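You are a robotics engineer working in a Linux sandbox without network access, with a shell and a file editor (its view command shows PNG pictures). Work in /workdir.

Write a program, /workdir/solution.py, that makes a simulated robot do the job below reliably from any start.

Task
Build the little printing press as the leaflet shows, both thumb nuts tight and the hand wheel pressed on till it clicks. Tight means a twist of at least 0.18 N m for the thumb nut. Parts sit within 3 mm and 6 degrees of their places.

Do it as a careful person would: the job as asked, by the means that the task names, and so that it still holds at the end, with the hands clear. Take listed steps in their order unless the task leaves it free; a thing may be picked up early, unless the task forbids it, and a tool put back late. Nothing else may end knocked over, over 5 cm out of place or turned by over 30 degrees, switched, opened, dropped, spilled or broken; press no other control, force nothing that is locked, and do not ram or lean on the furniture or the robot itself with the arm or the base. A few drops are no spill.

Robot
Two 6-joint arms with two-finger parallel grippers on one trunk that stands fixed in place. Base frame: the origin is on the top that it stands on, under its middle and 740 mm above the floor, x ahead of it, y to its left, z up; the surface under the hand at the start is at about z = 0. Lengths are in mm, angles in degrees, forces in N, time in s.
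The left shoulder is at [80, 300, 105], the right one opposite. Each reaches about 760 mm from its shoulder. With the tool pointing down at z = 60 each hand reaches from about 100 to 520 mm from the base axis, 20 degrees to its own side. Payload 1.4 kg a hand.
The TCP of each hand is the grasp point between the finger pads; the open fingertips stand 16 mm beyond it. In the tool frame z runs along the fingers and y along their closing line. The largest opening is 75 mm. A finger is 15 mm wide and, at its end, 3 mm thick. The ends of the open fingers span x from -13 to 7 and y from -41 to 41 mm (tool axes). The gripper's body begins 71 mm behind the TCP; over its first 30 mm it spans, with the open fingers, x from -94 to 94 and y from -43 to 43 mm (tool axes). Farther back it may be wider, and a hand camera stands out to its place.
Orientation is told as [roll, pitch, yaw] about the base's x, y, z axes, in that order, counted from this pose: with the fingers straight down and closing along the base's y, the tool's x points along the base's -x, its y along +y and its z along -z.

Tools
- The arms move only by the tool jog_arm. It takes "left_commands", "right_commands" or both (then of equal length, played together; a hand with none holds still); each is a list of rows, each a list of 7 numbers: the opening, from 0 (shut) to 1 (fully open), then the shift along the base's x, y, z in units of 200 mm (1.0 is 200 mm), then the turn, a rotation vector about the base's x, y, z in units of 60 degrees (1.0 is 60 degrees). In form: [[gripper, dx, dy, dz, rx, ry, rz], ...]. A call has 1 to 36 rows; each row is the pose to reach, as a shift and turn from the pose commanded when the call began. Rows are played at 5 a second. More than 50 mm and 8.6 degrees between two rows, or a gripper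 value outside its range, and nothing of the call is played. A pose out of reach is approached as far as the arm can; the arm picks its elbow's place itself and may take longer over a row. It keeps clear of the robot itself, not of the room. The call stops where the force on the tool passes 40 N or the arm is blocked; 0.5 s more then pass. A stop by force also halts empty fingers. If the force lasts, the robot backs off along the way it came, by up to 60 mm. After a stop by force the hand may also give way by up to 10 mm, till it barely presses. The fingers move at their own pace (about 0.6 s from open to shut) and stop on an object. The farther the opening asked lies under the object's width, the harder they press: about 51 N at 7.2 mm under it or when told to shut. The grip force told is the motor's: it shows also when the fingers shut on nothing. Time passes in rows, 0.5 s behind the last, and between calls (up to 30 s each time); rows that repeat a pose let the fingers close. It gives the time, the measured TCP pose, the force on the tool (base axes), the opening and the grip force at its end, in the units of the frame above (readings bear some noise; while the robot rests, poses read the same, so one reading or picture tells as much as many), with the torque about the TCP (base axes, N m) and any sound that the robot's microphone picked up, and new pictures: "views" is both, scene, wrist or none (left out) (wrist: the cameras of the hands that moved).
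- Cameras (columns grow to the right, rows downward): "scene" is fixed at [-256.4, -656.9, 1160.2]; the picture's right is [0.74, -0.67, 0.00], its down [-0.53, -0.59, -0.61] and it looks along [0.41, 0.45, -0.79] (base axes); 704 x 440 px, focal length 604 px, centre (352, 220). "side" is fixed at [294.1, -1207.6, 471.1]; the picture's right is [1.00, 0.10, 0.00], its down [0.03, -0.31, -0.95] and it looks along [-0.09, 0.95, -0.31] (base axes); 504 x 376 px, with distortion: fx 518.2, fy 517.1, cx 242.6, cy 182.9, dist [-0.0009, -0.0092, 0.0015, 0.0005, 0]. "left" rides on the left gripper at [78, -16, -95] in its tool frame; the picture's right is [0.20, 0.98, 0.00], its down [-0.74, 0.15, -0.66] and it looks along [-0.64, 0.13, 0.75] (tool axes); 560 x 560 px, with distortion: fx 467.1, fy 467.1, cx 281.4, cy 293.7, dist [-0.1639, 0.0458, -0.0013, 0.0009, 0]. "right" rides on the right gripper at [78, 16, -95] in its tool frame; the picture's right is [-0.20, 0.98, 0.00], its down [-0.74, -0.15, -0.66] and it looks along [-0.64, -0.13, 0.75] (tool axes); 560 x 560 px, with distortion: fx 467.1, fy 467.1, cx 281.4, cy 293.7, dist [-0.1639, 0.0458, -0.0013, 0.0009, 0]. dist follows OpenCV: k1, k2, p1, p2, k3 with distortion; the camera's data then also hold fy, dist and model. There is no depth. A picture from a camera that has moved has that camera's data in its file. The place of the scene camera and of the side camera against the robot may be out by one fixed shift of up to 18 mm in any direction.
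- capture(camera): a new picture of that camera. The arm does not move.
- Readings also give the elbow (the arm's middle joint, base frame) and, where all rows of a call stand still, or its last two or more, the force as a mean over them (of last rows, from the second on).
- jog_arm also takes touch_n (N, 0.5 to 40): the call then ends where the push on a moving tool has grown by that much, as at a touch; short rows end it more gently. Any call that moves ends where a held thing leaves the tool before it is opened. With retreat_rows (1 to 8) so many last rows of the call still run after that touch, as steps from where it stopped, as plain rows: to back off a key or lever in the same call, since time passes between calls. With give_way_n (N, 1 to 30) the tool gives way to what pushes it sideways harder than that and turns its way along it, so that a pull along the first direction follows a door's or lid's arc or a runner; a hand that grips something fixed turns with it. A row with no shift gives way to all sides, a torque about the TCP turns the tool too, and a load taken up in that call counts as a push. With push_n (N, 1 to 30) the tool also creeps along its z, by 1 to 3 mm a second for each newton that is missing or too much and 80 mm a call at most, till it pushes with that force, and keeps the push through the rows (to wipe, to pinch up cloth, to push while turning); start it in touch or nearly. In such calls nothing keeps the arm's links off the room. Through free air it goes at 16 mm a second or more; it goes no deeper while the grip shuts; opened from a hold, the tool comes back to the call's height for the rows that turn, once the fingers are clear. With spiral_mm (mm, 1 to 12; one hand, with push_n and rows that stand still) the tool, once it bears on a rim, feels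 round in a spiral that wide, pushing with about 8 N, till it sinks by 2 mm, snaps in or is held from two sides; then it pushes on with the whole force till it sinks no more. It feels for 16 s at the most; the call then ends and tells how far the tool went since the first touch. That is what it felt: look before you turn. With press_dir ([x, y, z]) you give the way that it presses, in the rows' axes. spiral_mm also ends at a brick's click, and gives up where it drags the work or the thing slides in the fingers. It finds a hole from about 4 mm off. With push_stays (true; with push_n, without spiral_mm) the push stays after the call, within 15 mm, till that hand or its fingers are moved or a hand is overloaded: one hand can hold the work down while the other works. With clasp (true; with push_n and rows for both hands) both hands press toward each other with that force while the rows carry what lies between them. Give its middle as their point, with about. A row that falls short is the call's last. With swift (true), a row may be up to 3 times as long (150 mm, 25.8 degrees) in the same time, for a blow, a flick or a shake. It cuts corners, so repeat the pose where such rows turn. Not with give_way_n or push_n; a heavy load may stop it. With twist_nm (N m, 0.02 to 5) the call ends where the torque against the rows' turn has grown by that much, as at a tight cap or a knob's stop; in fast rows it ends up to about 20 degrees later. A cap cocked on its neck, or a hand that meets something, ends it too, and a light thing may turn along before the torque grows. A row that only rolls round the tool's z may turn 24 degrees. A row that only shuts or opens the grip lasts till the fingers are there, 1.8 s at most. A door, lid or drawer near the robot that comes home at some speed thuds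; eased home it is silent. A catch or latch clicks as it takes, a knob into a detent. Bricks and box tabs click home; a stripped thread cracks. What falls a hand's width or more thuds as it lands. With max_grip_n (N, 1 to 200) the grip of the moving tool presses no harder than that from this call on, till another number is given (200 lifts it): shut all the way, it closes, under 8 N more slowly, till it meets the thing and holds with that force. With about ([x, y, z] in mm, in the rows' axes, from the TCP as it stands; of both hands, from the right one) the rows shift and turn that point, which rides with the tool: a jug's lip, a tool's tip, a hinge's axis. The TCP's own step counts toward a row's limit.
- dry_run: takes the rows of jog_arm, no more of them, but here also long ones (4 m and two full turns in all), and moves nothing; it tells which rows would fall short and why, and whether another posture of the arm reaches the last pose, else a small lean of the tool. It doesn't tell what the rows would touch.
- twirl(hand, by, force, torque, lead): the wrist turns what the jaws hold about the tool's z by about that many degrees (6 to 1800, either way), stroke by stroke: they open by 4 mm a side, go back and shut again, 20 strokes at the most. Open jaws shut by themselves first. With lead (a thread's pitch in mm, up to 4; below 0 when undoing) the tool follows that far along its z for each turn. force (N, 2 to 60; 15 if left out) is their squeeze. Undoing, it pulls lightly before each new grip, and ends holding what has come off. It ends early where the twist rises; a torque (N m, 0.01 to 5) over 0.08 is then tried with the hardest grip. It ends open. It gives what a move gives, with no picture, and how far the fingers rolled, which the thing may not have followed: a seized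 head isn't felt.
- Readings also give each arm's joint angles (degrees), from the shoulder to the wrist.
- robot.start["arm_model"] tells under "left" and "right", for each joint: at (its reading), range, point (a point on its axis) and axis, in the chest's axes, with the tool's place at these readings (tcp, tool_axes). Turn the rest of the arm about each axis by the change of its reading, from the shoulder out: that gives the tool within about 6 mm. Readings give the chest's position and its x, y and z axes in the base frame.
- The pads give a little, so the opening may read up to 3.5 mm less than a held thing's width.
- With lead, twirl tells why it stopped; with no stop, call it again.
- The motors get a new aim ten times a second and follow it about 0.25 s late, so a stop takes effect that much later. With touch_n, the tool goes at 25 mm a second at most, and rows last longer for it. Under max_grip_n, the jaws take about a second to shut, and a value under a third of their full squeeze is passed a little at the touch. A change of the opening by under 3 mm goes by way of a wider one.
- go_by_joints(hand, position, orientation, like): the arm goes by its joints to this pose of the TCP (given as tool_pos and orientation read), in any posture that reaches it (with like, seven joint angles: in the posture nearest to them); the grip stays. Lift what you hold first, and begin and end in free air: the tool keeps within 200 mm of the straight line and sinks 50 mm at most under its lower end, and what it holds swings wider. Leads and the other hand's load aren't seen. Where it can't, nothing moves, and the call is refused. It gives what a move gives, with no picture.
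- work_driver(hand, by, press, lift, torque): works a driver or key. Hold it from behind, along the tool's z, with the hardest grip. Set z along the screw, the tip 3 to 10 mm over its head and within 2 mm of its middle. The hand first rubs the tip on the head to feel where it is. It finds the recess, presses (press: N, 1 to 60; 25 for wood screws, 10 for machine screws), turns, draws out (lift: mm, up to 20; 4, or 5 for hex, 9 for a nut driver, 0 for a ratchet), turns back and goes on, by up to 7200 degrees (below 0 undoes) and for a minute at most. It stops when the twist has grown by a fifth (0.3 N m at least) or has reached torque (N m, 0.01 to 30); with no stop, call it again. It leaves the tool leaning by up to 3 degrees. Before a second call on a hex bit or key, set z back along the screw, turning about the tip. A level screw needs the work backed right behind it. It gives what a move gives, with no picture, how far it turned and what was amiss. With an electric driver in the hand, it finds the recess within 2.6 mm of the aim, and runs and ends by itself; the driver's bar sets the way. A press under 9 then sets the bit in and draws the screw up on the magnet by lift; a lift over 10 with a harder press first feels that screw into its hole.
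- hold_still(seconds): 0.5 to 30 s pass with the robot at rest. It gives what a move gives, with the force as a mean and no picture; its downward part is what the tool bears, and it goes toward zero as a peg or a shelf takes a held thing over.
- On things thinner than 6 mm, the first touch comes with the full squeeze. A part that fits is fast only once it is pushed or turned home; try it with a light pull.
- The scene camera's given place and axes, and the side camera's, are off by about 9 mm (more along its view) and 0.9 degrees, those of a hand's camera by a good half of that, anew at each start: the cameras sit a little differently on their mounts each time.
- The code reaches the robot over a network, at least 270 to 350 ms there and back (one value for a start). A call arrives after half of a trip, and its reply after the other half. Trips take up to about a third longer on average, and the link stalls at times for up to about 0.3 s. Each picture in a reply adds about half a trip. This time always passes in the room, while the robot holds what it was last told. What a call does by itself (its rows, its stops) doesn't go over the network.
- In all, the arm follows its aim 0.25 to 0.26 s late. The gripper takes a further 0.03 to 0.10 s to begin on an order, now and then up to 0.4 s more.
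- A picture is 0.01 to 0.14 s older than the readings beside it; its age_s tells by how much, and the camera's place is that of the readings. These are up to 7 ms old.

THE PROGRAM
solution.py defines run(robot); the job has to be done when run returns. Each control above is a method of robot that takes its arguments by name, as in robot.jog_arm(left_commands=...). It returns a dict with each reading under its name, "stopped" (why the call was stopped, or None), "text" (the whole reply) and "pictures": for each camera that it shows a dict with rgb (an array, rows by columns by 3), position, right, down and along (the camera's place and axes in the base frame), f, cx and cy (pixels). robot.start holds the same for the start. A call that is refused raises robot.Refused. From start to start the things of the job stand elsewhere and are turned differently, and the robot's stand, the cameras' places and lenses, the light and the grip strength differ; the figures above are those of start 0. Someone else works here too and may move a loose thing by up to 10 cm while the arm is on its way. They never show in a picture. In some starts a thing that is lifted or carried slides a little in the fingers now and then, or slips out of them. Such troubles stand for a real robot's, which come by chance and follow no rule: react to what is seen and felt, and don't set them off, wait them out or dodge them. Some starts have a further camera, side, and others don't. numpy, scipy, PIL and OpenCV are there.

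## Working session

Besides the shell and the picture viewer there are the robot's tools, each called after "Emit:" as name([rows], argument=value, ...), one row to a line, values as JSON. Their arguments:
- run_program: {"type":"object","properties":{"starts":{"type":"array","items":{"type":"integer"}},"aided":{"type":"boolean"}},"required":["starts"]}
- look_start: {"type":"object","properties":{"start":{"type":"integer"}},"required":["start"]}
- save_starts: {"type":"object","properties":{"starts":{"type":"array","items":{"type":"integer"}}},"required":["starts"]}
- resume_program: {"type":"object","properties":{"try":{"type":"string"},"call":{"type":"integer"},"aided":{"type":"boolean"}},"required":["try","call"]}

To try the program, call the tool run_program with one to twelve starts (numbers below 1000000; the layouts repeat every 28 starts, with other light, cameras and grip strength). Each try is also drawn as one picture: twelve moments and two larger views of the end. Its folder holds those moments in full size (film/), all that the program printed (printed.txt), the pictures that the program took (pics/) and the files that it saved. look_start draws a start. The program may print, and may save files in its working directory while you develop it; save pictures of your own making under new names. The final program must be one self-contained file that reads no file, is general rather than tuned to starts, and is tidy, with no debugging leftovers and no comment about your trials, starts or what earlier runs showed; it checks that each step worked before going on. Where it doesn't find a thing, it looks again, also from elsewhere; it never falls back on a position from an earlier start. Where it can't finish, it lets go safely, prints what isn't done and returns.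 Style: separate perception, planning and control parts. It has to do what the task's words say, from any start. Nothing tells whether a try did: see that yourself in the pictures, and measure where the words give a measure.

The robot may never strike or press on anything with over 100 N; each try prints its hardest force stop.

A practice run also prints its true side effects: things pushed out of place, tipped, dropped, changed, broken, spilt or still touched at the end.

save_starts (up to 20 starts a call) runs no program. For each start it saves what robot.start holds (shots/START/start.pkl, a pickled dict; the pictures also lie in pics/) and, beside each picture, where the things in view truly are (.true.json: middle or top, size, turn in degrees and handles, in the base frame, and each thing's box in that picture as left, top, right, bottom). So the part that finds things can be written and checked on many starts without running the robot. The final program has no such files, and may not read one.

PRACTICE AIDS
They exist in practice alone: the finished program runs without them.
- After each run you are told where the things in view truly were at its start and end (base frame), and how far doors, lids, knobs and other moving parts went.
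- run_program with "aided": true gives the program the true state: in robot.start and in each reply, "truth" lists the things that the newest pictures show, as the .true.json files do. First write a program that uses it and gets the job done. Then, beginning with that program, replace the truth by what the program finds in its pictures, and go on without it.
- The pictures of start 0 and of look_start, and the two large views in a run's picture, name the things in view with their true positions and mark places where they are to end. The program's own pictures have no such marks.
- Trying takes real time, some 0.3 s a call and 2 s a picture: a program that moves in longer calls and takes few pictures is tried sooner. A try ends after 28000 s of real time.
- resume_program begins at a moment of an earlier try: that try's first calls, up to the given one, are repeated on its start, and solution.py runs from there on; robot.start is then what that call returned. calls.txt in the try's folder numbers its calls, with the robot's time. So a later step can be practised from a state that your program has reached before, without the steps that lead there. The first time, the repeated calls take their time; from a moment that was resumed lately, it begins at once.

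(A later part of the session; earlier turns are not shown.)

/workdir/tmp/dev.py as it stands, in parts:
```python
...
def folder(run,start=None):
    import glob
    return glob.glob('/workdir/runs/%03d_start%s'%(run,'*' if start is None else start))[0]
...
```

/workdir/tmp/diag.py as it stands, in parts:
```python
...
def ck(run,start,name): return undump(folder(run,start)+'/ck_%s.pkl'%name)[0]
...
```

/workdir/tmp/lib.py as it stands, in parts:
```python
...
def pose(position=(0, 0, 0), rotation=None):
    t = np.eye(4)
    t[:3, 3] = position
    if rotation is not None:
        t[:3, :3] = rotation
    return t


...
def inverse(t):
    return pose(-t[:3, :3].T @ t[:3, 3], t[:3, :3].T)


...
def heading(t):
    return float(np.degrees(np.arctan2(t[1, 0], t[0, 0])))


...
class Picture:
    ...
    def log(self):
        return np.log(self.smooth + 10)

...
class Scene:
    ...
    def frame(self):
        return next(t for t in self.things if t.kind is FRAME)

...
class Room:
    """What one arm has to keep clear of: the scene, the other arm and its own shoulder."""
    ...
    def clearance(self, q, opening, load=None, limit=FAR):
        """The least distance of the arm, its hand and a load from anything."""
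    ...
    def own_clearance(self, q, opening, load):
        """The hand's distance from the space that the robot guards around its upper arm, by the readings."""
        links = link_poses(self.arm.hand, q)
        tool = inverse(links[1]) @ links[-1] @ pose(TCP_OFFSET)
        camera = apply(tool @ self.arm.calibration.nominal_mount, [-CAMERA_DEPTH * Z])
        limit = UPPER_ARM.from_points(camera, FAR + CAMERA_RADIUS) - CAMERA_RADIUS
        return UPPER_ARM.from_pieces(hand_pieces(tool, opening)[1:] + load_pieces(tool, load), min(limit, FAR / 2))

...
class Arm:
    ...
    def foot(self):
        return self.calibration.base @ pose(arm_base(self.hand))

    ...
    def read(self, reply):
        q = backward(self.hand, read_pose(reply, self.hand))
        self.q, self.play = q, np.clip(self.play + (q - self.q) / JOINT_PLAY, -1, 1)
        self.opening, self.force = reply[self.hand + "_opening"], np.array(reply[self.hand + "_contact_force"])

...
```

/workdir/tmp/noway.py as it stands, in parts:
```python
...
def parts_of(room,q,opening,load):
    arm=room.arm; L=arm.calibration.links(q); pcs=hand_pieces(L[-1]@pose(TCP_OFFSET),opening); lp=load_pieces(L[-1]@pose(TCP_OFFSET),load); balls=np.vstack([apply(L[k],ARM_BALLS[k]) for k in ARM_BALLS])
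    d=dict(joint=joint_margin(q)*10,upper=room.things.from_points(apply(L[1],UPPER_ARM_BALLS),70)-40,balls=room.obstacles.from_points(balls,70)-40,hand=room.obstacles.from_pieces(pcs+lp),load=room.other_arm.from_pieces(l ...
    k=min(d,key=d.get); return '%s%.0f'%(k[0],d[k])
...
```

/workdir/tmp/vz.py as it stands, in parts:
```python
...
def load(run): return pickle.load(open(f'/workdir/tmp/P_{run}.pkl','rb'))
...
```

```bash
cd /workdir; cat src/p16_parts.py; sed -n '/^def settle_pose/,$p' src/p55_finding.py
```

```text
# =============================================================================
# The parts of the press, and the robot's own body
# =============================================================================
# The frame's x runs along the rollers, toward the hand wheel; its name plate faces -y.

POST_X, STUD_Y, POST_TOP, STUD_TOP = 46.0, 21.0, 118.0, 134.0
BOTH = (-1, 1)
SAME = (np.eye(4),)
HALF_TURN = (np.eye(4), turn(Z, 180))


@dataclass
class Grip:
    """A place for the pads: its middle, the closing line, and how far the fingertips pass it.

    A skew grip holds a part by two of its edges: good enough to move it, not to build it in.
    """
    point: tuple
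    across: np.ndarray
    width: float
    leads: tuple
    cost: float = 0.0
    cost_at_seat: float = 0.0
    skew: bool = False


@dataclass(eq=False)
class Kind:
    """A kind of part. Its seats are poses in the frame, reached along the direction opposite to way_out."""
    name: str
    shape: Shape
    colour: str
    grips: list
    seats: list = ()
    entry: float = 0.0              # distance from the seat at which it first has to be in line
    close_fit: float = None         # distance from the seat at which the close fit begins
    sink: float = 3.0               # how far it sinks into the close fit before it surely is in
    drop: float = 4.0               # distance from the seat at which it may be let go
    guided: bool = True             # whether the frame leads it all the way to its seat
    leeway: tuple = (2, 2, 2, 4)    # how far from its seat it may be found along x, y and z, and at what angle
    slides: bool = False            # whether it lies loose in its seat, so that it can be slid into place
    lies_on: "Kind" = None          # the flat part that bears it there
    chocks: float = 0.0             # the height of what keeps it from rolling where it is first found
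    alike: tuple = HALF_TURN        # turns that leave it as it is
    round_about: np.ndarray = None
    ups: tuple = (Z,)               # its axes that can point up when it rests, the usual one first
    way_out: np.ndarray = field(default_factory=Z.copy)
    marks: float = 0.0              # how far to either side of its middle it stands out most
    lookalikes: tuple = ()          # moves that leave it nearly as it is

    @property
    def middle(self):
        return self.shape.middle

    @property
    def nose(self):
        """The point that goes first into the frame."""
        return self.middle - self.way_out * (self.middle - self.shape.low)

    @property
    def radius(self):
        return self.shape.radius

    @property
    def small(self):
        return self.radius < 40

    @property
    def skim(self):
        """How near the fingertips may come to the ground; for a thin part they touch it."""
        return 0.8 if (self.shape.high - self.shape.low).min() > 5 else -0.6

    @cached_property
    def symmetries(self):
        rolls = SAME if self.round_about is None else [turn(self.round_about, a) for a in range(0, 360, 15)]
        return np.array([roll @ t for roll in rolls for t in self.alike])

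    def standing(self, up):
        """Its pose when it rests at the origin with this axis up."""
        t = pose(rotation=swing(up, Z))
        middle, lowest = apply(t, self.middle), apply(t, self.shape.corners)[:, 2].min()
        return shift(-middle[0], -middle[1], -lowest) @ t

    def nearest(self, t, reference):
        """Pose t, turned in a way that leaves the part as it is, as near as can be to the reference."""
        options = [t @ s for s in self.alike]
        if self.round_about is not None:
            axes = [o[:3, :3] @ self.round_about for o in options]
            options = [pose(o[:3, 3], swing(reference[:3, :3] @ self.round_about, axis) @ reference[:3, :3])
                       for o, axis in zip(options, axes)]
        return min(options, key=lambda o: gap(o, reference)[1])


def frame_shape():
    solids = [box(69.7, 64.8, (0, 11.8), 2.0, "teal"), box(31, (-65.3, -64), (1, 11), 0, "yellow")]
    for a in BOTH:
        x = (a * POST_X - 5.9, a * POST_X + 5.9)
        solids += [box(x, 31.8, (11, 23.8), 0.3, "teal"), box(31.7, (a * 47.4, a * 56.6), (49.6, 57), 1.0)]
        for b in BOTH:
            solids += [box(x, (b * 8.5, b * 31.8), (12, POST_TOP), 1.6, "teal"),
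                       cylinder(2, 2.85, (117, 133.7 if a != b else 123.7), (a * POST_X, b * STUD_Y), 0.7),
                       cylinder(2, 3.9, (11, 50), (a * 25, b * 52))]
    return Shape(solids, step=3.0)


def bearing_solids(height, paint):
    """An H section with a notch for the shaft in its top."""
    floor, solids = height - 11, []
    for x, y in (((-9.4, -6.5), 13.9), ((6.5, 9.4), 13.9), ((-6.5, 6.5), 7.9)):
        solids.append(box(x, y, (0, floor), 0.2, paint))
        ear = np.array([(5.4, floor), (y, floor), (y, height), (7.45, height), (5.4, height - 5)])
        solids += [prism(0, ear * (s, 1), x, 0.2, paint) for s in BOTH]
    return solids


def brass_shape():
    lips = [prism(2, np.array([(6.5, 7.9), (-6.5, 7.9), (6.5, 13)]) * s, (22.7, 22.9), 0, "yellow") for s in BOTH]
    return Shape(bearing_solids(22.9, "yellow") + lips, step=1.0)


def white_shape():
    return Shape([s.moved(shift(z=39.9) @ turn(X, 180)) for s in bearing_solids(39.9, "white")], step=1.2)


def roller_shape(shaft_end, paint):
    return Shape([cylinder(0, 16, (-35.6, 35.6), bevel=2.0, paint=paint),
                  cylinder(0, 5, (-57.6, shaft_end), bevel=0.8)], step=2.0)


def bed_shape():
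    handles = [box(21.8, (s * 83.2, s * 94.9), (5.7, 21.7), 1.5, "black") for s in BOTH]
    return Shape([box(38.9, 94.9, (0, 5.7), 0.8)] + handles, step=2.5)


def bridge_shape():
    bars = [box((s * 36.6, s * 55.4), 31.9, (0, 7.8), 0.3, "teal") for s in BOTH]
    holes = [edge for a in BOTH for b in BOTH for level, facing in ((0, -1), (7.8, 1))
             for edge in rim(2, 3.75, level, facing, (a * POST_X, b * STUD_Y))]
    return Shape(bars + [box(36.6, 12.9, (0, 7.8), 0.3, "teal")], holes, step=2.0)


def nut_shape():
    return Shape([cylinder(2, 12.5, (5.6, 15.7), bevel=0.9, paint="yellow"), cylinder(2, 7.2, (0, 6), paint="yellow")],
                 rim(2, 3.35, 15.7, 1) + rim(2, 3.35, 0, -1), step=1.0)


def wheel_shape():
    return Shape([cylinder(0, 27.4, (8.2, 24.2), bevel=1.4, paint="red"),
                  cylinder(0, 10.8, (0, 9), bevel=0.3, paint="red")], rim(0, 5.3, 0, -1))


def skew_grips(height):
    """Grips over two opposite upright edges of a bearing."""
    lines = [apply(turn(Z, angle), X) for angle in (30, 60, -30, -60)]
    return [Grip((0, 0, height), line, round(np.abs(line) @ (18.8, 27.8, 0)), (7,), 4, skew=True) for line in lines]


FRAME = Kind("frame", frame_shape(), "teal", [], alike=SAME)
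BRASS = Kind("brass bearing", brass_shape(), "yellow",
             [Grip((0, 0, 13), X, 19, (7, 9)), Grip((0, 0, 12), Y, 28, (7,), 1.5), Grip((0, 0, 12), Z, 23, (7,), 3),
              *skew_grips(13)],
             [shift(s * POST_X, 0, 24) for s in BOTH], entry=94, close_fit=94, drop=30, leeway=(2, 2, 2, 8),
             ups=(Z, X, Y, -Z), lookalikes=(shift(z=22.9) @ turn(X, 180),))
STEEL = Kind("steel roller", roller_shape(57.6, "steel"), "steel",
             [Grip((x, 0, 0), Y, 32, (7, 9), abs(x) / 12) for x in (0, 4, -4, 8, -8)],
             [shift(z=41)], entry=82, drop=18, guided=False, leeway=(4, 3, 3, 6), chocks=5, round_about=X, marks=38)
BED = Kind("bed", bed_shape(), "black", [Grip((0, 89, 15), Y, 12, (7,)), Grip((0, 89, 15), Y, 12, (5, 3.5), 3)],
           [shift(z=57)], entry=61, close_fit=61, sink=4.2, guided=False, leeway=(2.5, 12, 2, 8), slides=True, marks=89)
PAD = Kind("felt pad", Shape([box(27.9, 64.9, (0, 3.7), 0.5, "red")], step=2.5), "red",
           [Grip((0, y, 2), X, 56, (4, 1.5), y / 30) for y in (0, 15, 25, 35, 45)]
           + [Grip((0, y, 2), X, 56, (1, 0, -1), 7) for y in (48, 56)],
           [shift(z=63)], entry=55, drop=6, guided=False, leeway=(8, 12, 2, 10), slides=True, lies_on=BED,
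           alike=HALF_TURN + tuple(shift(z=3.7) @ turn(a, 180) for a in (X, Y)))
BLACK = Kind("black roller", roller_shape(77.6, "black"), "black",
             [Grip((x, 0, 0), Y, 32, (7, 9), abs(x) / 10) for x in (0, 8, -8, 16, -16)],
             [shift(z=83)], entry=40, guided=False, leeway=(2.5, 4.5, 2, 5), chocks=5, alike=SAME, round_about=X,
             lookalikes=(turn(Z, 180), shift(20) @ turn(Z, 180), shift(20), shift(-20)))
WHITE = Kind("white bearing", white_shape(), "white",
             [Grip((0, 0, 31), X, 19, (4, 7)), Grip((0, 0, 22), X, 19, (6,), 1), Grip((0, 0, 16), X, 19, (6, 10), 2),
              Grip((0, 0, 30), Y, 28, (6, 9), 1.5), *skew_grips(30)],
             [shift(s * POST_X, 0, 77.5) for s in BOTH], entry=40.5, close_fit=40.5, drop=22, leeway=(2, 2, 2, 8),
             ups=(Z, X, Y, -Z), lookalikes=(shift(z=39.9) @ turn(X, 180),))
BRIDGE = Kind("bridge", bridge_shape(), "teal",
              [Grip((0, 0, 4), Y, 26, (7, 2.5, 0.5)), Grip((POST_X, 0, 4), Y, 64, (7, 2.5), 3, 14)],
              [shift(z=POST_TOP)], entry=16, close_fit=16,
              alike=HALF_TURN + tuple(shift(z=7.8) @ turn(a, 180) for a in (X, Y)))
NUT = Kind("thumb nut", nut_shape(), "yellow", [Grip((0, 0, 11), Y, 25, (5,))],
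           [shift(s * POST_X, -s * STUD_Y, 126) for s in BOTH], entry=8, close_fit=8, sink=1.1,
           leeway=(2.5, 2.5, 9, 10), alike=SAME, round_about=Z, ups=(Z, -Z, X))
WHEEL = Kind("hand wheel", wheel_shape(), "red", [Grip((16, 0, 0), Y, 54, (8, 5)), Grip((16, 0, 20), X, 16, (7,), 2.5)],
             [shift(62.5, 0, 83)], entry=17, close_fit=13, sink=6, leeway=(3.5, 2.5, 2.5, 6), chocks=8, alike=SAME,
             round_about=X, ups=(Z, -X), way_out=X, lookalikes=(shift(32.4) @ turn(Z, 180),))
STOCK = [FRAME, BRASS, BRASS, STEEL, BED, PAD, BLACK, WHITE, WHITE, BRIDGE, NUT, NUT, WHEEL]
SEARCH_ORDER = [(FRAME,), (BRIDGE,), (PAD,), (WHEEL,), (BRASS, NUT), (BED,), (BLACK,), (STEEL,), (WHITE,)]


def finger_solids(side):
    """One finger in the tool frame, as four pieces from its tip to its root."""
    levels = [(15.9, (-7.6, 5.1), (0.3, 3.3)), (-12.5, (-28.8, 6.4), (0.3, 7.3)), (-37.4, (-54, 6.0), (2.0, 18.5)),
              (-50, (-81, 5.8), (3.0, 24.2)), (-55, (-105, 6.0), (2.0, 26)), (-70, (-105, 6.5), (0.3, 27))]
    rings = [[(x, side * y, z) for x in xs for y in ys] for z, xs, ys in levels]
    return [Solid(sum(rings[a:b], []), 0.4) for a, b in ((0, 2), (1, 3), (2, 4), (3, 6))]


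FINGERS = {side: Shape(finger_solids(side)) for side in BOTH}
FINGERTIPS = {side: Shape(FINGERS[side].solids[:1], step=50, grain=3.5) for side in BOTH}
FINGER_ROOTS = {side: Shape(FINGERS[side].solids[1:], step=50, grain=6.0) for side in BOTH}
PALM = Shape([box((-96, 8), 43, (-100, -71))], step=50, grain=7.0)
HAND_MOTOR = Shape([cylinder(2, 32, (-200, -95), (-44, 0))], step=50, grain=11.0)
CAMERA_BRACKET = Shape([box((64, 106), 36, (-126, -82)), box((-20, 80), 30, (-136, -108))], step=50, grain=11.0)
CAMERA_DEPTH, CAMERA_RADIUS = 11.0, 17.0
HAND_TIPS = [(x, side * y, z) for x, y, z in ((0, 40, 16), (-45, 50, -30), (-100, 60, -60), (100, 30, -90)) for side in BOTH]
ARM_LINKS = {1: Shape([box(34, 40, (-30, 295))], step=50),
             2: Shape([box((-90, 30), 40, (-30, 50)), box((-90, -30), 32, (0, 280))], step=50),
             3: Shape([box((-80, 35), 36, (-35, 110))], step=50)}
ARM_BALLS = {2: [(-60, 0, z) for z in range(40, 250, 35)], 3: [(0, 0, 0), (0, 0, 74), (-45, 0, 74)]}
UPPER_ARM_BALLS = [(-6, 0, z) for z in range(70, 270, 24)]
ARM_BALL_RADIUS = 40.0
ARM_FOOT = Shape([cylinder(2, 44, (-105, 30)), box(38, 102, (-105, -99))], step=50)
# The robot itself keeps a hand out of these spaces around its own arm.
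FOOT_GUARD = Shape([cylinder(2, 50, (-105, 10)), box(52, 116, (-105, -86))], step=50)
UPPER_ARM_GUARD = Shape([Solid([(*p, z) for z, r in ((-46, 14), (-28, 40), (0, 49), (50, 49), (85, 35))
                                for p in circle(r, sides=16)]), cylinder(2, 35, (0, 295))], step=50)
MAST = Shape([cylinder(2, 53, (0, 55)), cylinder(2, 45, (0, 115)),
              cylinder(2, 25, (0, 600)).moved(shift(z=100) @ turn(Y, -20))], step=50)
TABLE = block(600, 600, (-20, 0))


def finger_pieces(tool, opening):
    return [(FINGERS[side], tool @ shift(y=side * opening / 2)) for side in BOTH]


def hand_pieces(tool, opening):
    fingers = [(part[side], tool @ shift(y=side * opening / 2)) for part in (FINGERTIPS, FINGER_ROOTS) for side in BOTH]
    return [(CAMERA_BRACKET, tool), (PALM, tool), (HAND_MOTOR, tool)] + fingers


def load_pieces(tool, load):
    """The placed shape of a load, which is a shape and its pose in the tool frame, or None."""
    return [(load[0], tool @ load[1])] if load else []
def settle_pose(thing, scene, pictures):
    """The best fit of a lying thing to close pictures, whichever way it may be turned."""
    kind = thing.kind
    fit = fit_around(kind.shape, thing.pose, pictures, belief((6, 6, 2.5, 5, 5, 10)))
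    if kind is not FRAME:
        fit.score *= ramp(paint_match(kind, fit.pose, pictures), 0.2, 0.5)
    for effort, enough in ((1, 1.0 if kind.small or kind.lookalikes else SURELY_FOUND), (2, SURELY_FOUND)):
        if fit.score < enough:
            rival = spot(kind, scene, thing.middle, pictures, effort, [thing])
            fit = rival if rival.score > fit.score + 0.01 else fit
    return right_way_round(kind, fit, pictures) if fit.score > WELL_SEEN else fit


def held_pose(kind, expected, picture):
    """The best fit of a part in the fingers. The picture tells a large part's distance poorly, so several are tried."""
    tool = picture.tool
    fit = fit_unless_moved(kind.shape, expected, [picture], belief(IN_HAND, tool), belief(SLID_IN_HAND, tool))
    if kind.small:
        return fit
    along, prior = unit(tool[:3, 3] - picture.pose[:3, 3]), belief(2 * np.array(IN_HAND), tool)
    starts = [pose(distance * along) @ tool @ turn(Y, angle) @ inverse(tool) @ fit.pose
              for distance, angle in itertools.product((-5, -2.5, 0, 2.5), (-3, 0, 3))]
    best = max((fit_shape(kind.shape, t, [picture], prior, (5, 3, 2), expected) for t in starts), key=lambda f: f.score)
    return best if best.score > max(fit.score + 0.03, SURELY_FOUND) else fit


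def standing_pose(frame, scene, pictures):
    """The best fit of the frame, which may have been pushed along the board. The less shows, the less it is moved."""
    support = sum(len(outline(FRAME.shape, frame.pose, p).points) for p in pictures)
    if support < ENOUGH_OF_FRAME:
        return Fit(frame.pose)
    if support < MUCH_OF_FRAME:
        return fit_shape(FRAME.shape, frame.pose, pictures, belief(FRAME_STILL))
    return fit_unless_moved(FRAME.shape, frame.pose, pictures, belief(FRAME_STILL), belief(FRAME_PUSHED), 0.5)


def frame_as_seen(scene, picture):
    """The fit of the frame to one picture, whose camera may point a little otherwise than is thought."""
    frame = scene.frame.pose
    fit = standing_pose(scene.frame, scene, [picture])
    if fit.score < 0.62 and fit.support > MUCH_OF_FRAME:
        swings = carried(picture.pose, frame)
        prior = np.linalg.inv(np.linalg.inv(belief(FRAME_STILL)) + swings @ swings.T)
        turned = fit_around(FRAME.shape, frame, [picture], prior)
        fit = turned if turned.score > fit.score + 0.08 else fit
    return fit


def strayed_poses(kind, seat, frame, pictures):
    """Rough poses of a part that lies somewhere in the press, lengthwise of its seat or above it."""
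    reach = np.array([10, 10 if kind.small else 50])
    offsets = itertools.product(*(np.arange(-r, r + 1, 2.5) for r in reach), np.arange(0, kind.entry + 3, 5))
    poses = [frame @ turn(Z, yaw) @ seat for yaw in ((0,) if kind.small else (0, 6, -6))]
    return likely_poses(kind.shape, poses, np.array(list(offsets)) @ frame[:3, :3].T, pictures, 2.0, 3)


def seated_pose(thing, scene, pictures):
    """The best fit of a thing in its seat or on the way there. The pictures are placed by the frame first."""
    fit = standing_pose(scene.frame, scene, pictures)
    if fit.score > FOUND and fit.support > MUCH_OF_FRAME:
        scene.place(scene.frame, fit.pose)
    kind, frame = thing.kind, scene.frame.pose
    for picture in pictures:
        picture.pose = frame @ inverse(frame_as_seen(scene, picture).pose) @ picture.pose

    def fit_at(expected, spread, enough=0.0):
        fit = fit_around(kind.shape, expected, pictures, belief(spread), enough)
        return replace(fit, score=fit.score * ramp(paint_match(kind, fit.pose, pictures), 0.15, 0.4))

    resting, loose = fit_at(frame @ thing.seat, (3, 3, 0.2, 0.3, 0.3, 3), 0.6), []
    for height in np.arange(0, kind.entry + 3, 5):
        if height < kind.leeway[2] or max(fit.score for fit in loose + [resting]) < SURELY_FOUND:
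            loose.append(fit_at(frame @ pose(height * kind.way_out) @ thing.seat, [3] * 6, 0.6 * (height == 0)))
    if max(fit.score for fit in loose + [resting]) < WELL_SEEN + 0.1:
        loose += [fit_at(t, [4] * 6) for t in strayed_poses(kind, thing.seat, frame, pictures)]
    best = max(loose, key=lambda fit: fit.score)
    best = best if best.score > resting.score + 0.04 else resting
    best = right_way_round(kind, best, pictures, 0.04) if best.score > FOUND else best
    return replace(best, score=best.score + 0.12 * ramp(paint_match(kind, best.pose, pictures), 0.7, 0.9))


def name_plate_evidence(frame, pictures):
    """Above 0 if the pictures show the name plate where this pose of the frame has it, below 0 if not."""
    evidence = 0.0
    for picture, (sign, t) in itertools.product(pictures, ((1, frame), (-1, frame @ turn(Z, 180)))):
        points, toward_eye = apply(t, NAME_PLATE), picture.pose[:3, 3] - apply(t, NAME_PLATE[0])
        pixels = picture.project(points)
        free = picture.sees(pixels) & ~picture.hides(points, 2.0, (FRAME.shape, frame))
        if free.sum() > 8 and -toward_eye @ t[:3, 1] / (toward_eye @ toward_eye) * picture.focal[0] > 0.45:
            yellow, teal = (sample(paint_shares(picture, paint), pixels[free]).mean() for paint in ("yellow", "teal"))
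            evidence += sign * (yellow - teal)
    return evidence


def likely_places(kind, pictures, area, count):
    """The places in an area where the pictures show most of a part's paint, or of edges if it is pale."""
    step, pale = 4.0, kind.colour in ("steel", "white")
    points = ground_points(area[0] - kind.marks, area[1] + kind.marks, step, BOARD_TOP + 10)
    cue = agreed(pictures, lambda p: clutter(p) if pale else paint_shares(p, kind.colour), points, 0.35)
    cue = cv2.GaussianBlur(np.nan_to_num(cue), (0, 0), 0.45 * (kind.radius - kind.marks) / step)
    if kind.marks:
        ends = [ndimage.shift(cue, end, order=0) for end in circle(kind.marks / step, sides=72)]
        cue = np.minimum(ends[:36], ends[36:]).max(0)
    places = []
    while len(places) < count and cue.max() > 0.04:
        places.append(points[np.unravel_index(np.argmax(cue), cue.shape)])
        cue[np.linalg.norm(points - places[-1], axis=-1) < (22 if kind.small else 45)] = 0
    return places


def choose(candidates, wanted, least):
    """The best of some scored things that are wanted and lie apart."""
    chosen, wanted = [], list(wanted)
    for score, thing in sorted(candidates, key=lambda candidate: -candidate[0]):
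        apart = all(np.linalg.norm(thing.middle - other.middle) > 18 for other in chosen)
        if score > least and thing.kind in wanted and apart:
            wanted.remove(thing.kind)
            chosen.append(thing)
    return chosen


def find_parts(wanted, scene, pictures, area):
    """Adds to the scene those of the wanted parts that the pictures show in an area, and returns them."""
    found = []
    for kinds in SEARCH_ORDER:
        missing, candidates = [kind for kind in wanted if kind in kinds], []
        scene.cast_on(pictures)
        places = likely_places(kinds[0], pictures, area, 6 + 2 * len(missing)) if missing else []
        for effort, place in itertools.product(range(3), places):
            sure = choose(candidates, missing, SURELY_FOUND)
            if len(sure) < len(missing) and all(np.linalg.norm(t.middle - place) > t.kind.radius for t in sure):
                fits = [(kind, spot(kind, scene, place, pictures, effort)) for kind in kinds]
                candidates += [(fit.score, Thing(kind, fit.pose)) for kind, fit in fits]
                note("spot", place, effort, [(kind.name, round(fit.score, 2)) for kind, fit in fits])
        things = choose(candidates, missing, FOUND)
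        scene.things += things
        found += things
    return found
```

```bash
cd /workdir; ls runs/032_start169 | head -40; awk -F'[][ ]' '{print}' runs/032_start169/dev.txt | grep -n "" | sed -n '/DONE hand0/,$p' | cut -c1-210 | head -70; cat tmp/lg.py
```

```text
P
calls.txt
ck_bed0.pkl
ck_black0.pkl
ck_brass0.pkl
ck_brass1.pkl
ck_bridge0.pkl
ck_felt0.pkl
ck_hand0.pkl
ck_steel0.pkl
ck_stock.pkl
ck_thumb0.pkl
ck_thumb1.pkl
ck_white0.pkl
ck_white1.pkl
dev.txt
film
film.png
log.pkl
pics
printed.txt
solution.py
373:[881 216/2507s] DONE hand0 [-2.  -0.7  0. ] rss 432
374:[881 216/2507s] CK hand0 call 881
375:[886 222/2526s]  p172 examine bed 2 0.64 449 [-0.1 -0.  -0.4  0.3 -0.   0.1]
376:[886 222/2526s]  p172 review bed [ 0.5  0.  -0.6] 0.4
377:[890 226/2539s]  p174 examine felt pad 2 0.74 99 [   0.1   -1.1   -4.9   10.6    2.2 -179.5]
378:[893 233/2555s]  p175 examine felt pad 3 0.45 230 [ -3.7  -0.2  -0.5   0.8  -1.3 179.7]
379:[893 233/2555s]  p175 review felt pad [ 4.5  0.5 -1.6] 1.01
380:[893 233/2555s]  p175 nudge l tcp[233. 169.  84.] lean7 w56 q[ -18.  -23.  135.   70.    7. -108.] g[ 0. 46. 17.]
381:[897 235/2573s]  p176 pregrasp 0.58 54 [-3.1  0.7  0.2  0.3  0.1  0.8]
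382:[904 235/2589s]  p176 closed 55.4 56 [ 1.9 -1.5  2.4 -0.5 -0.5  0.3]
383:[905 235/2591s]  p177 in hand 0.91 36 [ 0.4  0.3 -2.8  2.4  4.4 -0.4] 55.4
384:[905 235/2591s]  p177 frame 0.0 0 [ 0.  0.  0. -0. -0.  0.]
385:[905 235/2591s]  p177 slide [6.2 0.7] -1.49
386:[911 236/2607s]  p178 in hand 0.84 37 [-0.4  0.5 -2.3  0.5  2.6  0.6] 55.4
387:[911 236/2607s]  p178 frame 0.0 0 [ 0.  0.  0. -0. -0.  0.]
388:[911 236/2607s]  p178 slide [ 2.3 -0.2] 0.97
389:[917 236/2622s]  p179 in hand 0.81 36 [ 0.4 -0.5  2.4 -0.3 -2.9 -0.6] 55.3
390:[917 236/2622s]  p179 frame 0.0 0 [ 0.  0.  0. -0. -0.  0.]
391:[917 236/2622s]  p179 slide [0.8 2.1] -0.46
392:[923 237/2639s]  p180 in hand 0.78 39 [ 0.1 -0.   0.2 -0.1 -0.5 -0. ] 55.3
393:[923 237/2639s]  p180 frame 0.0 0 [ 0.  0.  0. -0. -0.  0.]
394:[923 237/2639s]  p180 slide [-1.2 -0.3] 0.05
395:[937 243/2681s]  p182 examine felt pad 2 0.43 197 [ -5.   -4.4  -2.4  -3.4   1.1 179.8]
396:[939 251/2695s]  p183 examine felt pad 3 0.0 22 [   6.    -2.    -4.2    1.8   -7.  -178.6]
397:[942 260/2714s]  p184 examine felt pad 4 0.0 109 [   4.5   -1.5   -4.2    2.    -6.7 -173.7]
398:[942 277/2730s]  p184 nudge l tcp[233.  81.  83.] lean22 w56 q[-63.  21.  97.  82. -10.  26.] g[ 0. 39. 16.]
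399:[946 278/2749s]  p185 pregrasp 0.55 60 [-1.8  2.8 -0.1  0.2  0.9  2.7]
400:[953 278/2766s]  p185 closed 55.2 56 [-4.4  1.5  4.7 -0.   0.9  0.2]
401:[954 279/2769s]  p186 in hand 0.82 40 [ 5.5  1.4 -0.4 -1.9  6.3  0.8] 55.2
402:[954 279/2769s]  p186 frame 0.4 86 [ 0.9 -0.8  0.3 -0.  -0.   0.6]
403:[954 279/2769s]  p186 slide [ 3.2 -8.5] -2.18
404:[960 280/2791s]  p187 in hand 0.78 41 [-0.4 -0.1  1.2 -0.4 -1.8 -0.3] 54.8
405:[960 280/2791s]  p187 frame 0.33 84 [-0.1 -1.1  0.3  0.  -0.1  0.3]
406:[960 280/2791s]  p187 slide [-0.5 -8.4] -0.03
407:[966 280/2811s]  p188 in hand 0.88 43 [-0.4  0.2  1.   0.1 -1.   0.2] 54.8
408:[966 280/2812s]  p188 frame 0.29 75 [-1.1  0.9  0.   0.  -0.1 -0.3]
409:[966 280/2812s]   !! the frame is no longer where it was
410:[975 289/2849s]  p190 examine felt pad 2 0.0 0 [ 2.3  4.1 -7.3 -1.9  1.8  1.1]
411:[975 333/2894s]  p190 nudge r tcp[225.  46.  69.] lean46 w56 q[ 67.   0. 130.  -0. -14. -19.] g[-0. 66. 13.]
412:[979 333/2913s]  p191 pregrasp 0.0 0 [ 0.  0.  0.  0. -0.  0.]
413:[985 333/2928s]   !! the fingers have met something on their way
414:[993 345/2961s]  p193 examine felt pad 2 0.0 71 [ 3.2  2.8 -7.3 -1.8  1.9 -2.4]
415:[994 347/2982s]   !! the left arm stopped: stopped in row 29 (left hand): the force on the tool passed its limit at 40 N (the readings are from after the stop); the commanded pose is now the measured one
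416:[996 350/2990s]  p194 examine felt pad 3 0.0 0 [ 2.3  4.1 -7.3 -1.9  1.8  1.1]
417:[996 395/3041s]  p194 nudge l tcp[225.  56.  72.] lean15 w56 q[-65.  20. 101.  72.  -7.  30.] g[ -0.  57. -13.]
418:[998 397/3080s]   !! the left arm stopped: stopped in row 9 (left hand): the force on the tool passed its limit at 40 N (the readings are from after the stop); the commanded pose is now the measured one
419:[999 398/3085s]   !! the left arm stopped: left hand out of reach, approached as far as the arm can
420:[1000 398/3087s]   !! the left arm stopped: left hand out of reach, approached as far as the arm can
421:[1001 398/3090s]   !! the left arm stopped: left hand out of reach, approached as far as the arm can
422:[1002 398/3091s]   !! the left arm stopped: left hand out of reach, approached as far as the arm can
423:[1003 399/3094s]   !! the left arm stopped: left hand out of reach, approached as far as the arm can
424:[1004 399/3096s]   !! the left arm stopped: left hand out of reach, approached as far as the arm can
425:[1005 399/3099s]   !! the left arm stopped: left hand out of reach, approached as far as the arm can
426:[1006 399/3101s]   !! the left arm stopped: left hand out of reach, approached as far as the arm can
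427:[1007 401/3105s]   !! the left arm stopped: left hand out of reach, approached as far as the arm can
428:[1008 401/3107s]   !! the left arm stopped: left hand out of reach, approached as far as the arm can
429:[1009 401/3110s]   !! the left arm stopped: left hand out of reach, approached as far as the arm can
430:[1010 401/3112s]   !! the left arm stopped: left hand out of reach, approached as far as the arm can
431:[1011 402/3114s]   !! the left arm stopped: left hand out of reach, approached as far as the arm can
432:[1012 402/3116s]   !! the left arm stopped: left hand out of reach, approached as far as the arm can
433:[1013 402/3118s]   !! the left arm stopped: left hand out of reach, approached as far as the arm can
434:[1014 403/3121s]   !! the left arm stopped: left hand out of reach, approached as far as the arm can
435:[1015 404/3125s]   !! the left arm stopped: left hand out of reach, approached as far as the arm can
436:[1016 404/3127s]   !! the left arm stopped: left hand out of reach, approached as far as the arm can
437:[1017 404/3129s]   !! the left arm stopped: left hand out of reach, approached as far as the arm can
438:[1018 404/3131s]   !! the left arm stopped: left hand out of reach, approached as far as the arm can
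439:[1019 405/3133s]   !! the left arm stopped: left hand out of reach, approached as far as the arm can
440:[1020 405/3135s]   !! the left arm stopped: left hand out of reach, approached as far as the arm can
441:[1021 405/3137s]   !! the left arm stopped: left hand out of reach, approached as far as the arm can
442:[1022 405/3140s]   !! the left arm stopped: left hand out of reach, approached as far as the arm can
"""lg.py RUN START A B: calls"""
from dev import *
from builtins import print
log=pickle.load(open(folder(int(sys.argv[1]),int(sys.argv[2]))+'/log.pkl','rb'))
for n,name,k,rep in log:
    if int(sys.argv[3])<=n<=int(sys.argv[4]):
        h=[x for x in('left','right') if x+'_commands' in k]
        if not h: print(n,name,k); continue
        h=h[0]; rows=np.array(k[h+'_commands'])
        print(n,h[0],len(rows),(rows[-1]*[75,200,200,200,60,60,60]).round(1),rep[h+'_tool_pos'],np.round(rep[h+'_joint angles']),'F',np.round(rep[h+'_contact_force']),rep['stopped'] or '',{a:b for a,b in rep.items() if 'reach' in a or a=='heard'} or '')
```

```bash
cd /workdir/tmp; export OMP_NUM_THREADS=1; python3 lg.py 32 169 984 1001 | cut -c1-330; cat diag.py; sed -n 1,80p dev.py
```

```text
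984 r 3 [74.  -0.5 -3.3 -3.7 -0.9  0.4 -0.1] [190.9, 56.4, 99.8] [ 65.  -4.   0. 123.  17.  75. -15.] F [-3. -4.  2.]  
985 r 4 [74.   4.6 11.4 16.   3.4 -1.5  0.8] [191.3, 56.9, 100.5] [ 65.  -4.   0. 123.  17.  75. -15.] F [-2. -3. -1.]  
986 r 5 [74.   1.7  3.3  5.3  0.9 -0.7  0.3] [192.1, 56.7, 101.1] [ 65.  -4.   0. 123.  18.  75. -15.] F [0. 1. 0.]  
987 r 3 [74.  0.  0.  0.  0.  0.  0.] [192.1, 56.7, 101.1] [ 65.  -4.   0. 123.  18.  75. -15.] F [0. 1. 0.]  
988 r 9 [ 74.   -0.9 -26.1  30.8  -0.1  -0.1  -0. ] [190.9, 30.1, 128.2] [ 63. -10.   0. 121.  26.  74. -17.] F [-1.  1. -2.]  
989 r 20 [  74.    57.  -398.9  117.7   -3.4    5.3 -106.1] [249.1, -368.1, 249.2] [-20. -34.   0. 105.  70.  90.  -0.] F [-0. -0. -2.]  
990 l 16 [  75.   -39.4 -240.3 -104.1  -33.3   43.2   41. ] [214.1, 126.4, 162.0] [ 28. -13.   0. 111.  81.  77.  91.] F [ 1.  4. 12.]  
991 capture {'camera': 'left'}
992 l 15 [ 75.  -30.2  35.8 -17.5 -17.1 -22.1 -55.5] [179.2, 127.7, 178.0] [ 23. -24.   0. 120.  69.  56.  32.] F [-0. -2. 26.]  
993 capture {'camera': 'left'}
994 l 31 [  75.    26.1    4.   -17.4   20.4  -34.5 -150.5] [166.2, 133.6, 149.5] [ 68. -25.   0. 119.  75.  87. -77.] F [-2.  1. -1.] stopped in row 29 (left hand): the force on the tool passed its limit at 40 N (the readings are from after the stop); the commanded pose is now the measured one 
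995 l 9 [ 75.   44.6   6.7  -6.5  21.   -6.  -16.5] [175.3, 126.1, 151.3] [ 68. -14.   0. 110.  84.  89. -94.] F [-18.  -6.  18.]  
996 capture {'camera': 'left'}
997 l 3 [74.  0.  0.  0.  0.  0.  0.] [177.0, 126.9, 147.3] [ 67. -14.   0. 111.  84.  89. -94.] F [-14.  -4.  12.]  
998 l 15 [ 74.   14.4 -58.6 -60.3   8.6  -9.2  65.1] [206.5, 128.0, 146.7] [ 65.   6.   0.  98.  91.  98. -61.] F [ 1. -3.  4.] stopped in row 9 (left hand): the force on the tool passed its limit at 40 N (the readings are from after the stop); the commanded pose is now the measured one 
999 l 8 [ 74.    0.7  16.9  -3.3  -6.7  -1.9 -21.2] [206.7, 127.9, 146.6] [ 65.   6.   0.  98.  91.  98. -61.] F [ 0. -2.  4.]  {'left hand out of reach, approached as far as the arm can': 'row 1 (row 1: joint 4 at its end (1 is at the shoulder); short by 11.0 mm and 3.0 degrees)'}
1000 l 11 [ 74.    4.1  12.4  -3.6  -5.5   1.6 -35.8] [206.7, 127.9, 146.6] [ 65.   6.   0.  98.  91.  98. -61.] F [-0. -3.  5.]  {'left hand out of reach, approached as far as the arm can': 'row 1 (row 1: joint 4 at its end (1 is at the shoulder); short by 12.0 mm and 3.0 degrees)'}
1001 l 11 [ 74.  -10.7   2.4  -3.6   5.   -7.3 -36.7] [206.7, 127.9, 146.6] [ 65.   6.   0.  98.  91.  98. -61.] F [-0. -2.  5.]  {'left hand out of reach, approached as far as the arm can': 'row 1 (row 1: joint 4 at its end (1 is at the shoulder); short by 12.0 mm and 3.0 degrees)'}
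from dev import *
from builtins import print
from collections import Counter
import noway
lib.note=lambda *a:None
def ck(run,start,name): return undump(folder(run,start)+'/ck_%s.pkl'%name)[0]
def why(tr,row):
    h=tr.handling(row); room=tr.rooms[h.arm]; arm=h.arm
    opening,c=tr.approach(h)
    if c<1.5: return 'approach %.0f'%c
    return ' '.join(noway.parts_of(room,within_reach(arm,t),opening,None) for t in (shifted(h.tool,2.5*Z),h.tool@shift(z=-BACK_OFF)))
def takes(b,th,n=8):
    tr=Transfer(b.arms,b.scene,th,[]); res=[(tr.handling(r).arm.hand[0],why(tr,r),rel(tr.handling(r))) for r in range(len(tr.rows['hold']))]
    import re
    print(th.kind.name,th.middle,'rows',len(res),Counter((r[0],re.sub(r'[-\d]','',r[1])) for r in res))
    val=lambda r:-99 if 'app' in r[1] else min(int(x[1:]) for x in r[1].split())
    for r in sorted(res,key=lambda r:-val(r))[:n]: print('   ',r[1],r[2])
"""Development harness: recording proxy, checkpoints, truth seeding."""
import sys,pickle,time,copyreg,os,traceback; sys.path.insert(0,'/workdir/tmp')
import lib
from tru import *
KINDS={k.name:k for k in STOCK}
def get_kind(n): return KINDS[n]
copyreg.pickle(Kind,lambda k:(get_kind,(k.name,)))
SHAPES={k.name:k.shape for k in STOCK}; SHAPES.update(mast=MAST,palm=PALM,back=CAMERA_BRACKET,motor=HAND_MOTOR,foot=ARM_FOOT)
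for d,n in ((FINGERS,'f'),(FINGERTIPS,'t'),(FINGER_ROOTS,'r'),(ARM_LINKS,'l')):
    for k,v in d.items(): SHAPES[n+str(k)]=v
SID={id(v):k for k,v in SHAPES.items()}
class Pk(pickle.Pickler):
    def persistent_id(s,o):
        if isinstance(o,Rec): return 'robot'
        if isinstance(o,Shape): return SID.get(id(o))
class Un(pickle.Unpickler):
    robot=None
    def persistent_load(s,k): return s.robot if k=='robot' else SHAPES[k]
def _ss(s,d):
    s.__dict__.update(d); s.middle=(s.low+s.high)/2; s.radius=float(np.linalg.norm(s.corners-s.middle,axis=1).max())
Shape.__setstate__=_ss
def dump(o,fn):
    with open(fn,'wb') as f: Pk(f).dump(o)
def _bs(s,d):
    s.__dict__.update(d); s.__dict__.setdefault("failures",[])
Builder.__setstate__=_bs
def undump(fn,robot=None):
    with open(fn,'rb') as f: u=Un(f); u.robot=robot; return u.load()
class Rec:
    def __init__(s,r): s.r=r; s.start=r.start; s.Refused=r.Refused; s.n=0; s.log=[]; s.truth=r.start.get('truth'); s.last=None
    def __getattr__(s,name):
        f=getattr(s.r,name)
        def call(**k):
            s.n+=1
            if time.time()-T0>LIMIT[0] and not (name=='capture' and k.get('camera')=='scene'): raise TimeoutError('dev limit')
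            rep=f(**k); s.last=rep
            if 'truth' in rep: s.truth=rep['truth']
            s.log.append((s.n,name,k,{a:b for a,b in rep.items() if a!='pictures'}))
            return rep
        return call
T0=time.time(); LIMIT=[9000]
def say(*a):
    with open('dev.txt','a') as f: print('[%d %.0f/%.0fs]'%(R.n if R else 0,time.process_time(),time.time()-T0),*a,file=f)
R=None; PICS=[]
def hook_pictures():
    place=Arm.place
    def place2(s,p):
        place(s,p)
        if not hasattr(p,'num'): p.num=len(PICS); p.hand=s.hand; p.call=R.n; p.truth=R.truth; PICS.append(None); keep.append(p)
    Arm.place=place2
keep=[]
def flush():
    os.makedirs('P',exist_ok=True)
    while keep:
        p=keep.pop(0); d=dict(p.__dict__); d['rgb']=cv2.imencode('.png',p.rgb)[1]; d['blocked']=cv2.imencode('.png',p.blocked.astype(np.uint8))[1]
        dump(d,'P/%03d.pkl'%p.num)
def folder(run,start=None):
    import glob
    return glob.glob('/workdir/runs/%03d_start%s'%(run,'*' if start is None else start))[0]
def getpic(run,n,start=None):
    d=undump(folder(run,start)+'/P/%03d.pkl'%n); p=Picture.__new__(Picture); p.__dict__.update(d)
    p.rgb=cv2.imdecode(d['rgb'],1); p.blocked=cv2.imdecode(d['blocked'],0)>0; return p
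def begin(robot):
    global R
    R=Rec(robot); hook_pictures(); return R
def finish():
    flush(); pickle.dump(R.log,open('log.pkl','wb'))
def checkpoint(b,name):
    flush(); dump((b,R.n,len(PICS)),'ck_%s.pkl'%name); say('CK',name,'call',R.n)
def restore(run,name):
    b,R.n,n=undump(folder(run,int(os.getcwd().split('start')[-1]))+'/ck_%s.pkl'%name,R); PICS.extend([None]*n); return b
def truth_to_world(cal,st):
    B=board_pose(st['truth'])@shift(15.3,0,0)
    t=read_pose(st,cal.hand); d=cal.tool(backward(cal.hand,t))[:3,3]-apply(inverse(B),t[:3,3])
    return shift(*np.round(d[:2]/50)*50)@inverse(B)
def err(b,thing,tr=None):
    """error of a thing against the newest truth (in the thing's true axes)"""
    ts=[t for t in truth_things(tr or R.truth,b.W) if t.kind is thing.kind]
    if not ts: return None
    t=min(ts,key=lambda t:np.linalg.norm(t.middle-thing.middle))
```

```bash
cd /workdir/tmp; export OMP_NUM_THREADS=1; cat > g1.py <<'E'
from diag import *
b=ck(32,169,'hand0'); log=pickle.load(open(folder(32,169)+'/log.pkl','rb'))
L=b.arms[0]; print('frame',b.scene.frame.pose[:3,3],heading(b.scene.frame.pose),'foot',L.foot[:3,3])
for n,name,k,rep in log:
    if n in(989,990,992,994,995,998):
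        for a in b.arms: a.read(rep)
        room=Room(L,b.scene); loc=inverse(b.scene.frame.pose)@L.tool
        print(n,np.degrees(L.q).round(),loc[:3,3].round(),loc[:3,2].round(2),room.clearance(L.q,75),noway.parts_of(room,L.q,75,None), room.own_clearance(L.q,75,None))
E
python3 g1.py; cat noway.py | head -30; cat vz.py | head -50; cat v1.py
```

```text
frame [237.59 123.65   6.39] 177.10154161340708 foot [ 81.57 288.31 106.13]
989 [ 20. -35. 105.  70.   0.  -0.] [ -27. -234.  248.] [-0.62 -0.25 -0.75] 30.0 u30 15.0
990 [-28. -13. 111.  81.  13. -91.] [ -3.  14. 156.] [ 0.04  0.21 -0.98] -1.8899344839934145 h-2 15.0
992 [-23. -24. 120.  69.  34. -32.] [ 33.  13. 171.] [-0.02  0.59 -0.81] -2.9340040705965436 h-3 15.0
994 [-68. -25. 119.  75.   3.  77.] [ 48.  15. 146.] [-0.07  0.22 -0.97] 6.594142025995339 h7 15.0
995 [-67. -14. 110.  85.   1.  94.] [ 39.  23. 146.] [-0.01  0.01 -1.  ] -5.048767961801616 h-5 15.0
998 [-65.   6.  98.  91.  -8.  61.] [  7.  20. 139.] [-0.04 -0.26 -0.96] -30.0 j-28 15.0
import lib
from lib import *
from builtins import print
def parts_of(room,q,opening,load):
    arm=room.arm; L=arm.calibration.links(q); pcs=hand_pieces(L[-1]@pose(TCP_OFFSET),opening); lp=load_pieces(L[-1]@pose(TCP_OFFSET),load); balls=np.vstack([apply(L[k],ARM_BALLS[k]) for k in ARM_BALLS])
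    d=dict(joint=joint_margin(q)*10,upper=room.things.from_points(apply(L[1],UPPER_ARM_BALLS),70)-40,balls=room.obstacles.from_points(balls,70)-40,hand=room.obstacles.from_pieces(pcs+lp),load=room.other_arm.from_pieces(lp),other=min(room.other_arm.from_pieces(pcs,60),room.other_arm.from_points(balls,100)-40)-25,self=2.5*(room.own_clearance(q,opening,load)-2.5))
    k=min(d,key=d.get); return '%s%.0f'%(k[0],d[k])
def explain(room,start,goal,opening,load):
    hand=room.arm.hand; out=['NOWAY %s %s %s -> %s %s'%(hand,np.degrees(start).round(),forward(hand,start)[:3,3].round(),np.degrees(goal).round(),forward(hand,goal)[:3,3].round())]
    if np.isnan(goal).any(): return out[0]
    for z in (170,260):
        way=[start,raised(hand,start,z),raised(hand,goal,z),goal]; st,_=resample(hand,way,25)
        out.append('  z%d '%z+' '.join(parts_of(room,q,opening,load) for q in st))
    return '\n'.join(out)
def hook(say):
    pp=lib.plan_path
    def plan_path(room,start,goal,opening,load=None):
        r=pp(room,start,goal,opening,load)
        if r is None: say(explain(room,start,goal,opening,load))
        return r
    lib.plan_path=plan_path
import sys,pickle,time; sys.path.insert(0,'/workdir/tmp')
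from lib import *
np.set_printoptions(precision=2,suppress=True,linewidth=200)
def load(run): return pickle.load(open(f'/workdir/tmp/P_{run}.pkl','rb'))
def bright(im,g=0.6): return (255*(im/255.)**g).astype(np.uint8)
def view(p,centre,half_mm=None,size=500,items=(),half=None,flip=True,g=0.6,px=None):
    u,v=p.project(np.array(centre,float)) if px is None else px
    if half is None: half=half_mm*467/np.linalg.norm(np.array(centre)-p.pose[:3,3])
    s=size/2/half*(-1 if flip else 1)
    M=np.array([[s,0,size/2-s*u],[0,s,size/2-s*v]])
    im=cv2.warpAffine(bright(p.rgb,g),M,(size,size),flags=cv2.INTER_CUBIC)
    for shape,t in items:
        o=outline(shape,t,p)
        for (a,b),c in zip(o.pixels@M[:,:2].T+M[:,2],o.contour):
            cv2.circle(im,(int(a*16),int(b*16)),14,(255,0,255) if c else (0,255,0),-1,cv2.LINE_AA,4)
    return im
def sheet(ims,cols,fn='/workdir/tmp/a.png'):
    ims=list(ims)
    while len(ims)%cols: ims.append(np.zeros_like(ims[0]))
    cv2.imwrite(fn,np.vstack([np.hstack(ims[i:i+cols]) for i in range(0,len(ims),cols)])[:,:,::-1])
def label(im,t): cv2.putText(im,str(t),(4,16),cv2.FONT_HERSHEY_SIMPLEX,.5,(255,255,0),1,cv2.LINE_AA); return im
from diag import *
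from vz import *
run,st,name=int(sys.argv[1]),int(sys.argv[2]),sys.argv[3]
b=ck(run,st,name); ims=[]
for n in map(int,sys.argv[4:]):
    p=getpic(run,n,st); p.occluders=[]
    items=[(FRAME.shape,b.scene.frame.pose)]+[(s,p.tool@t) for s,t in p.held[2:]]
    ims.append(label(view(p,None,size=560,items=items,half=280,px=(280,280)),n))
sheet(ims,min(3,len(ims)))
```

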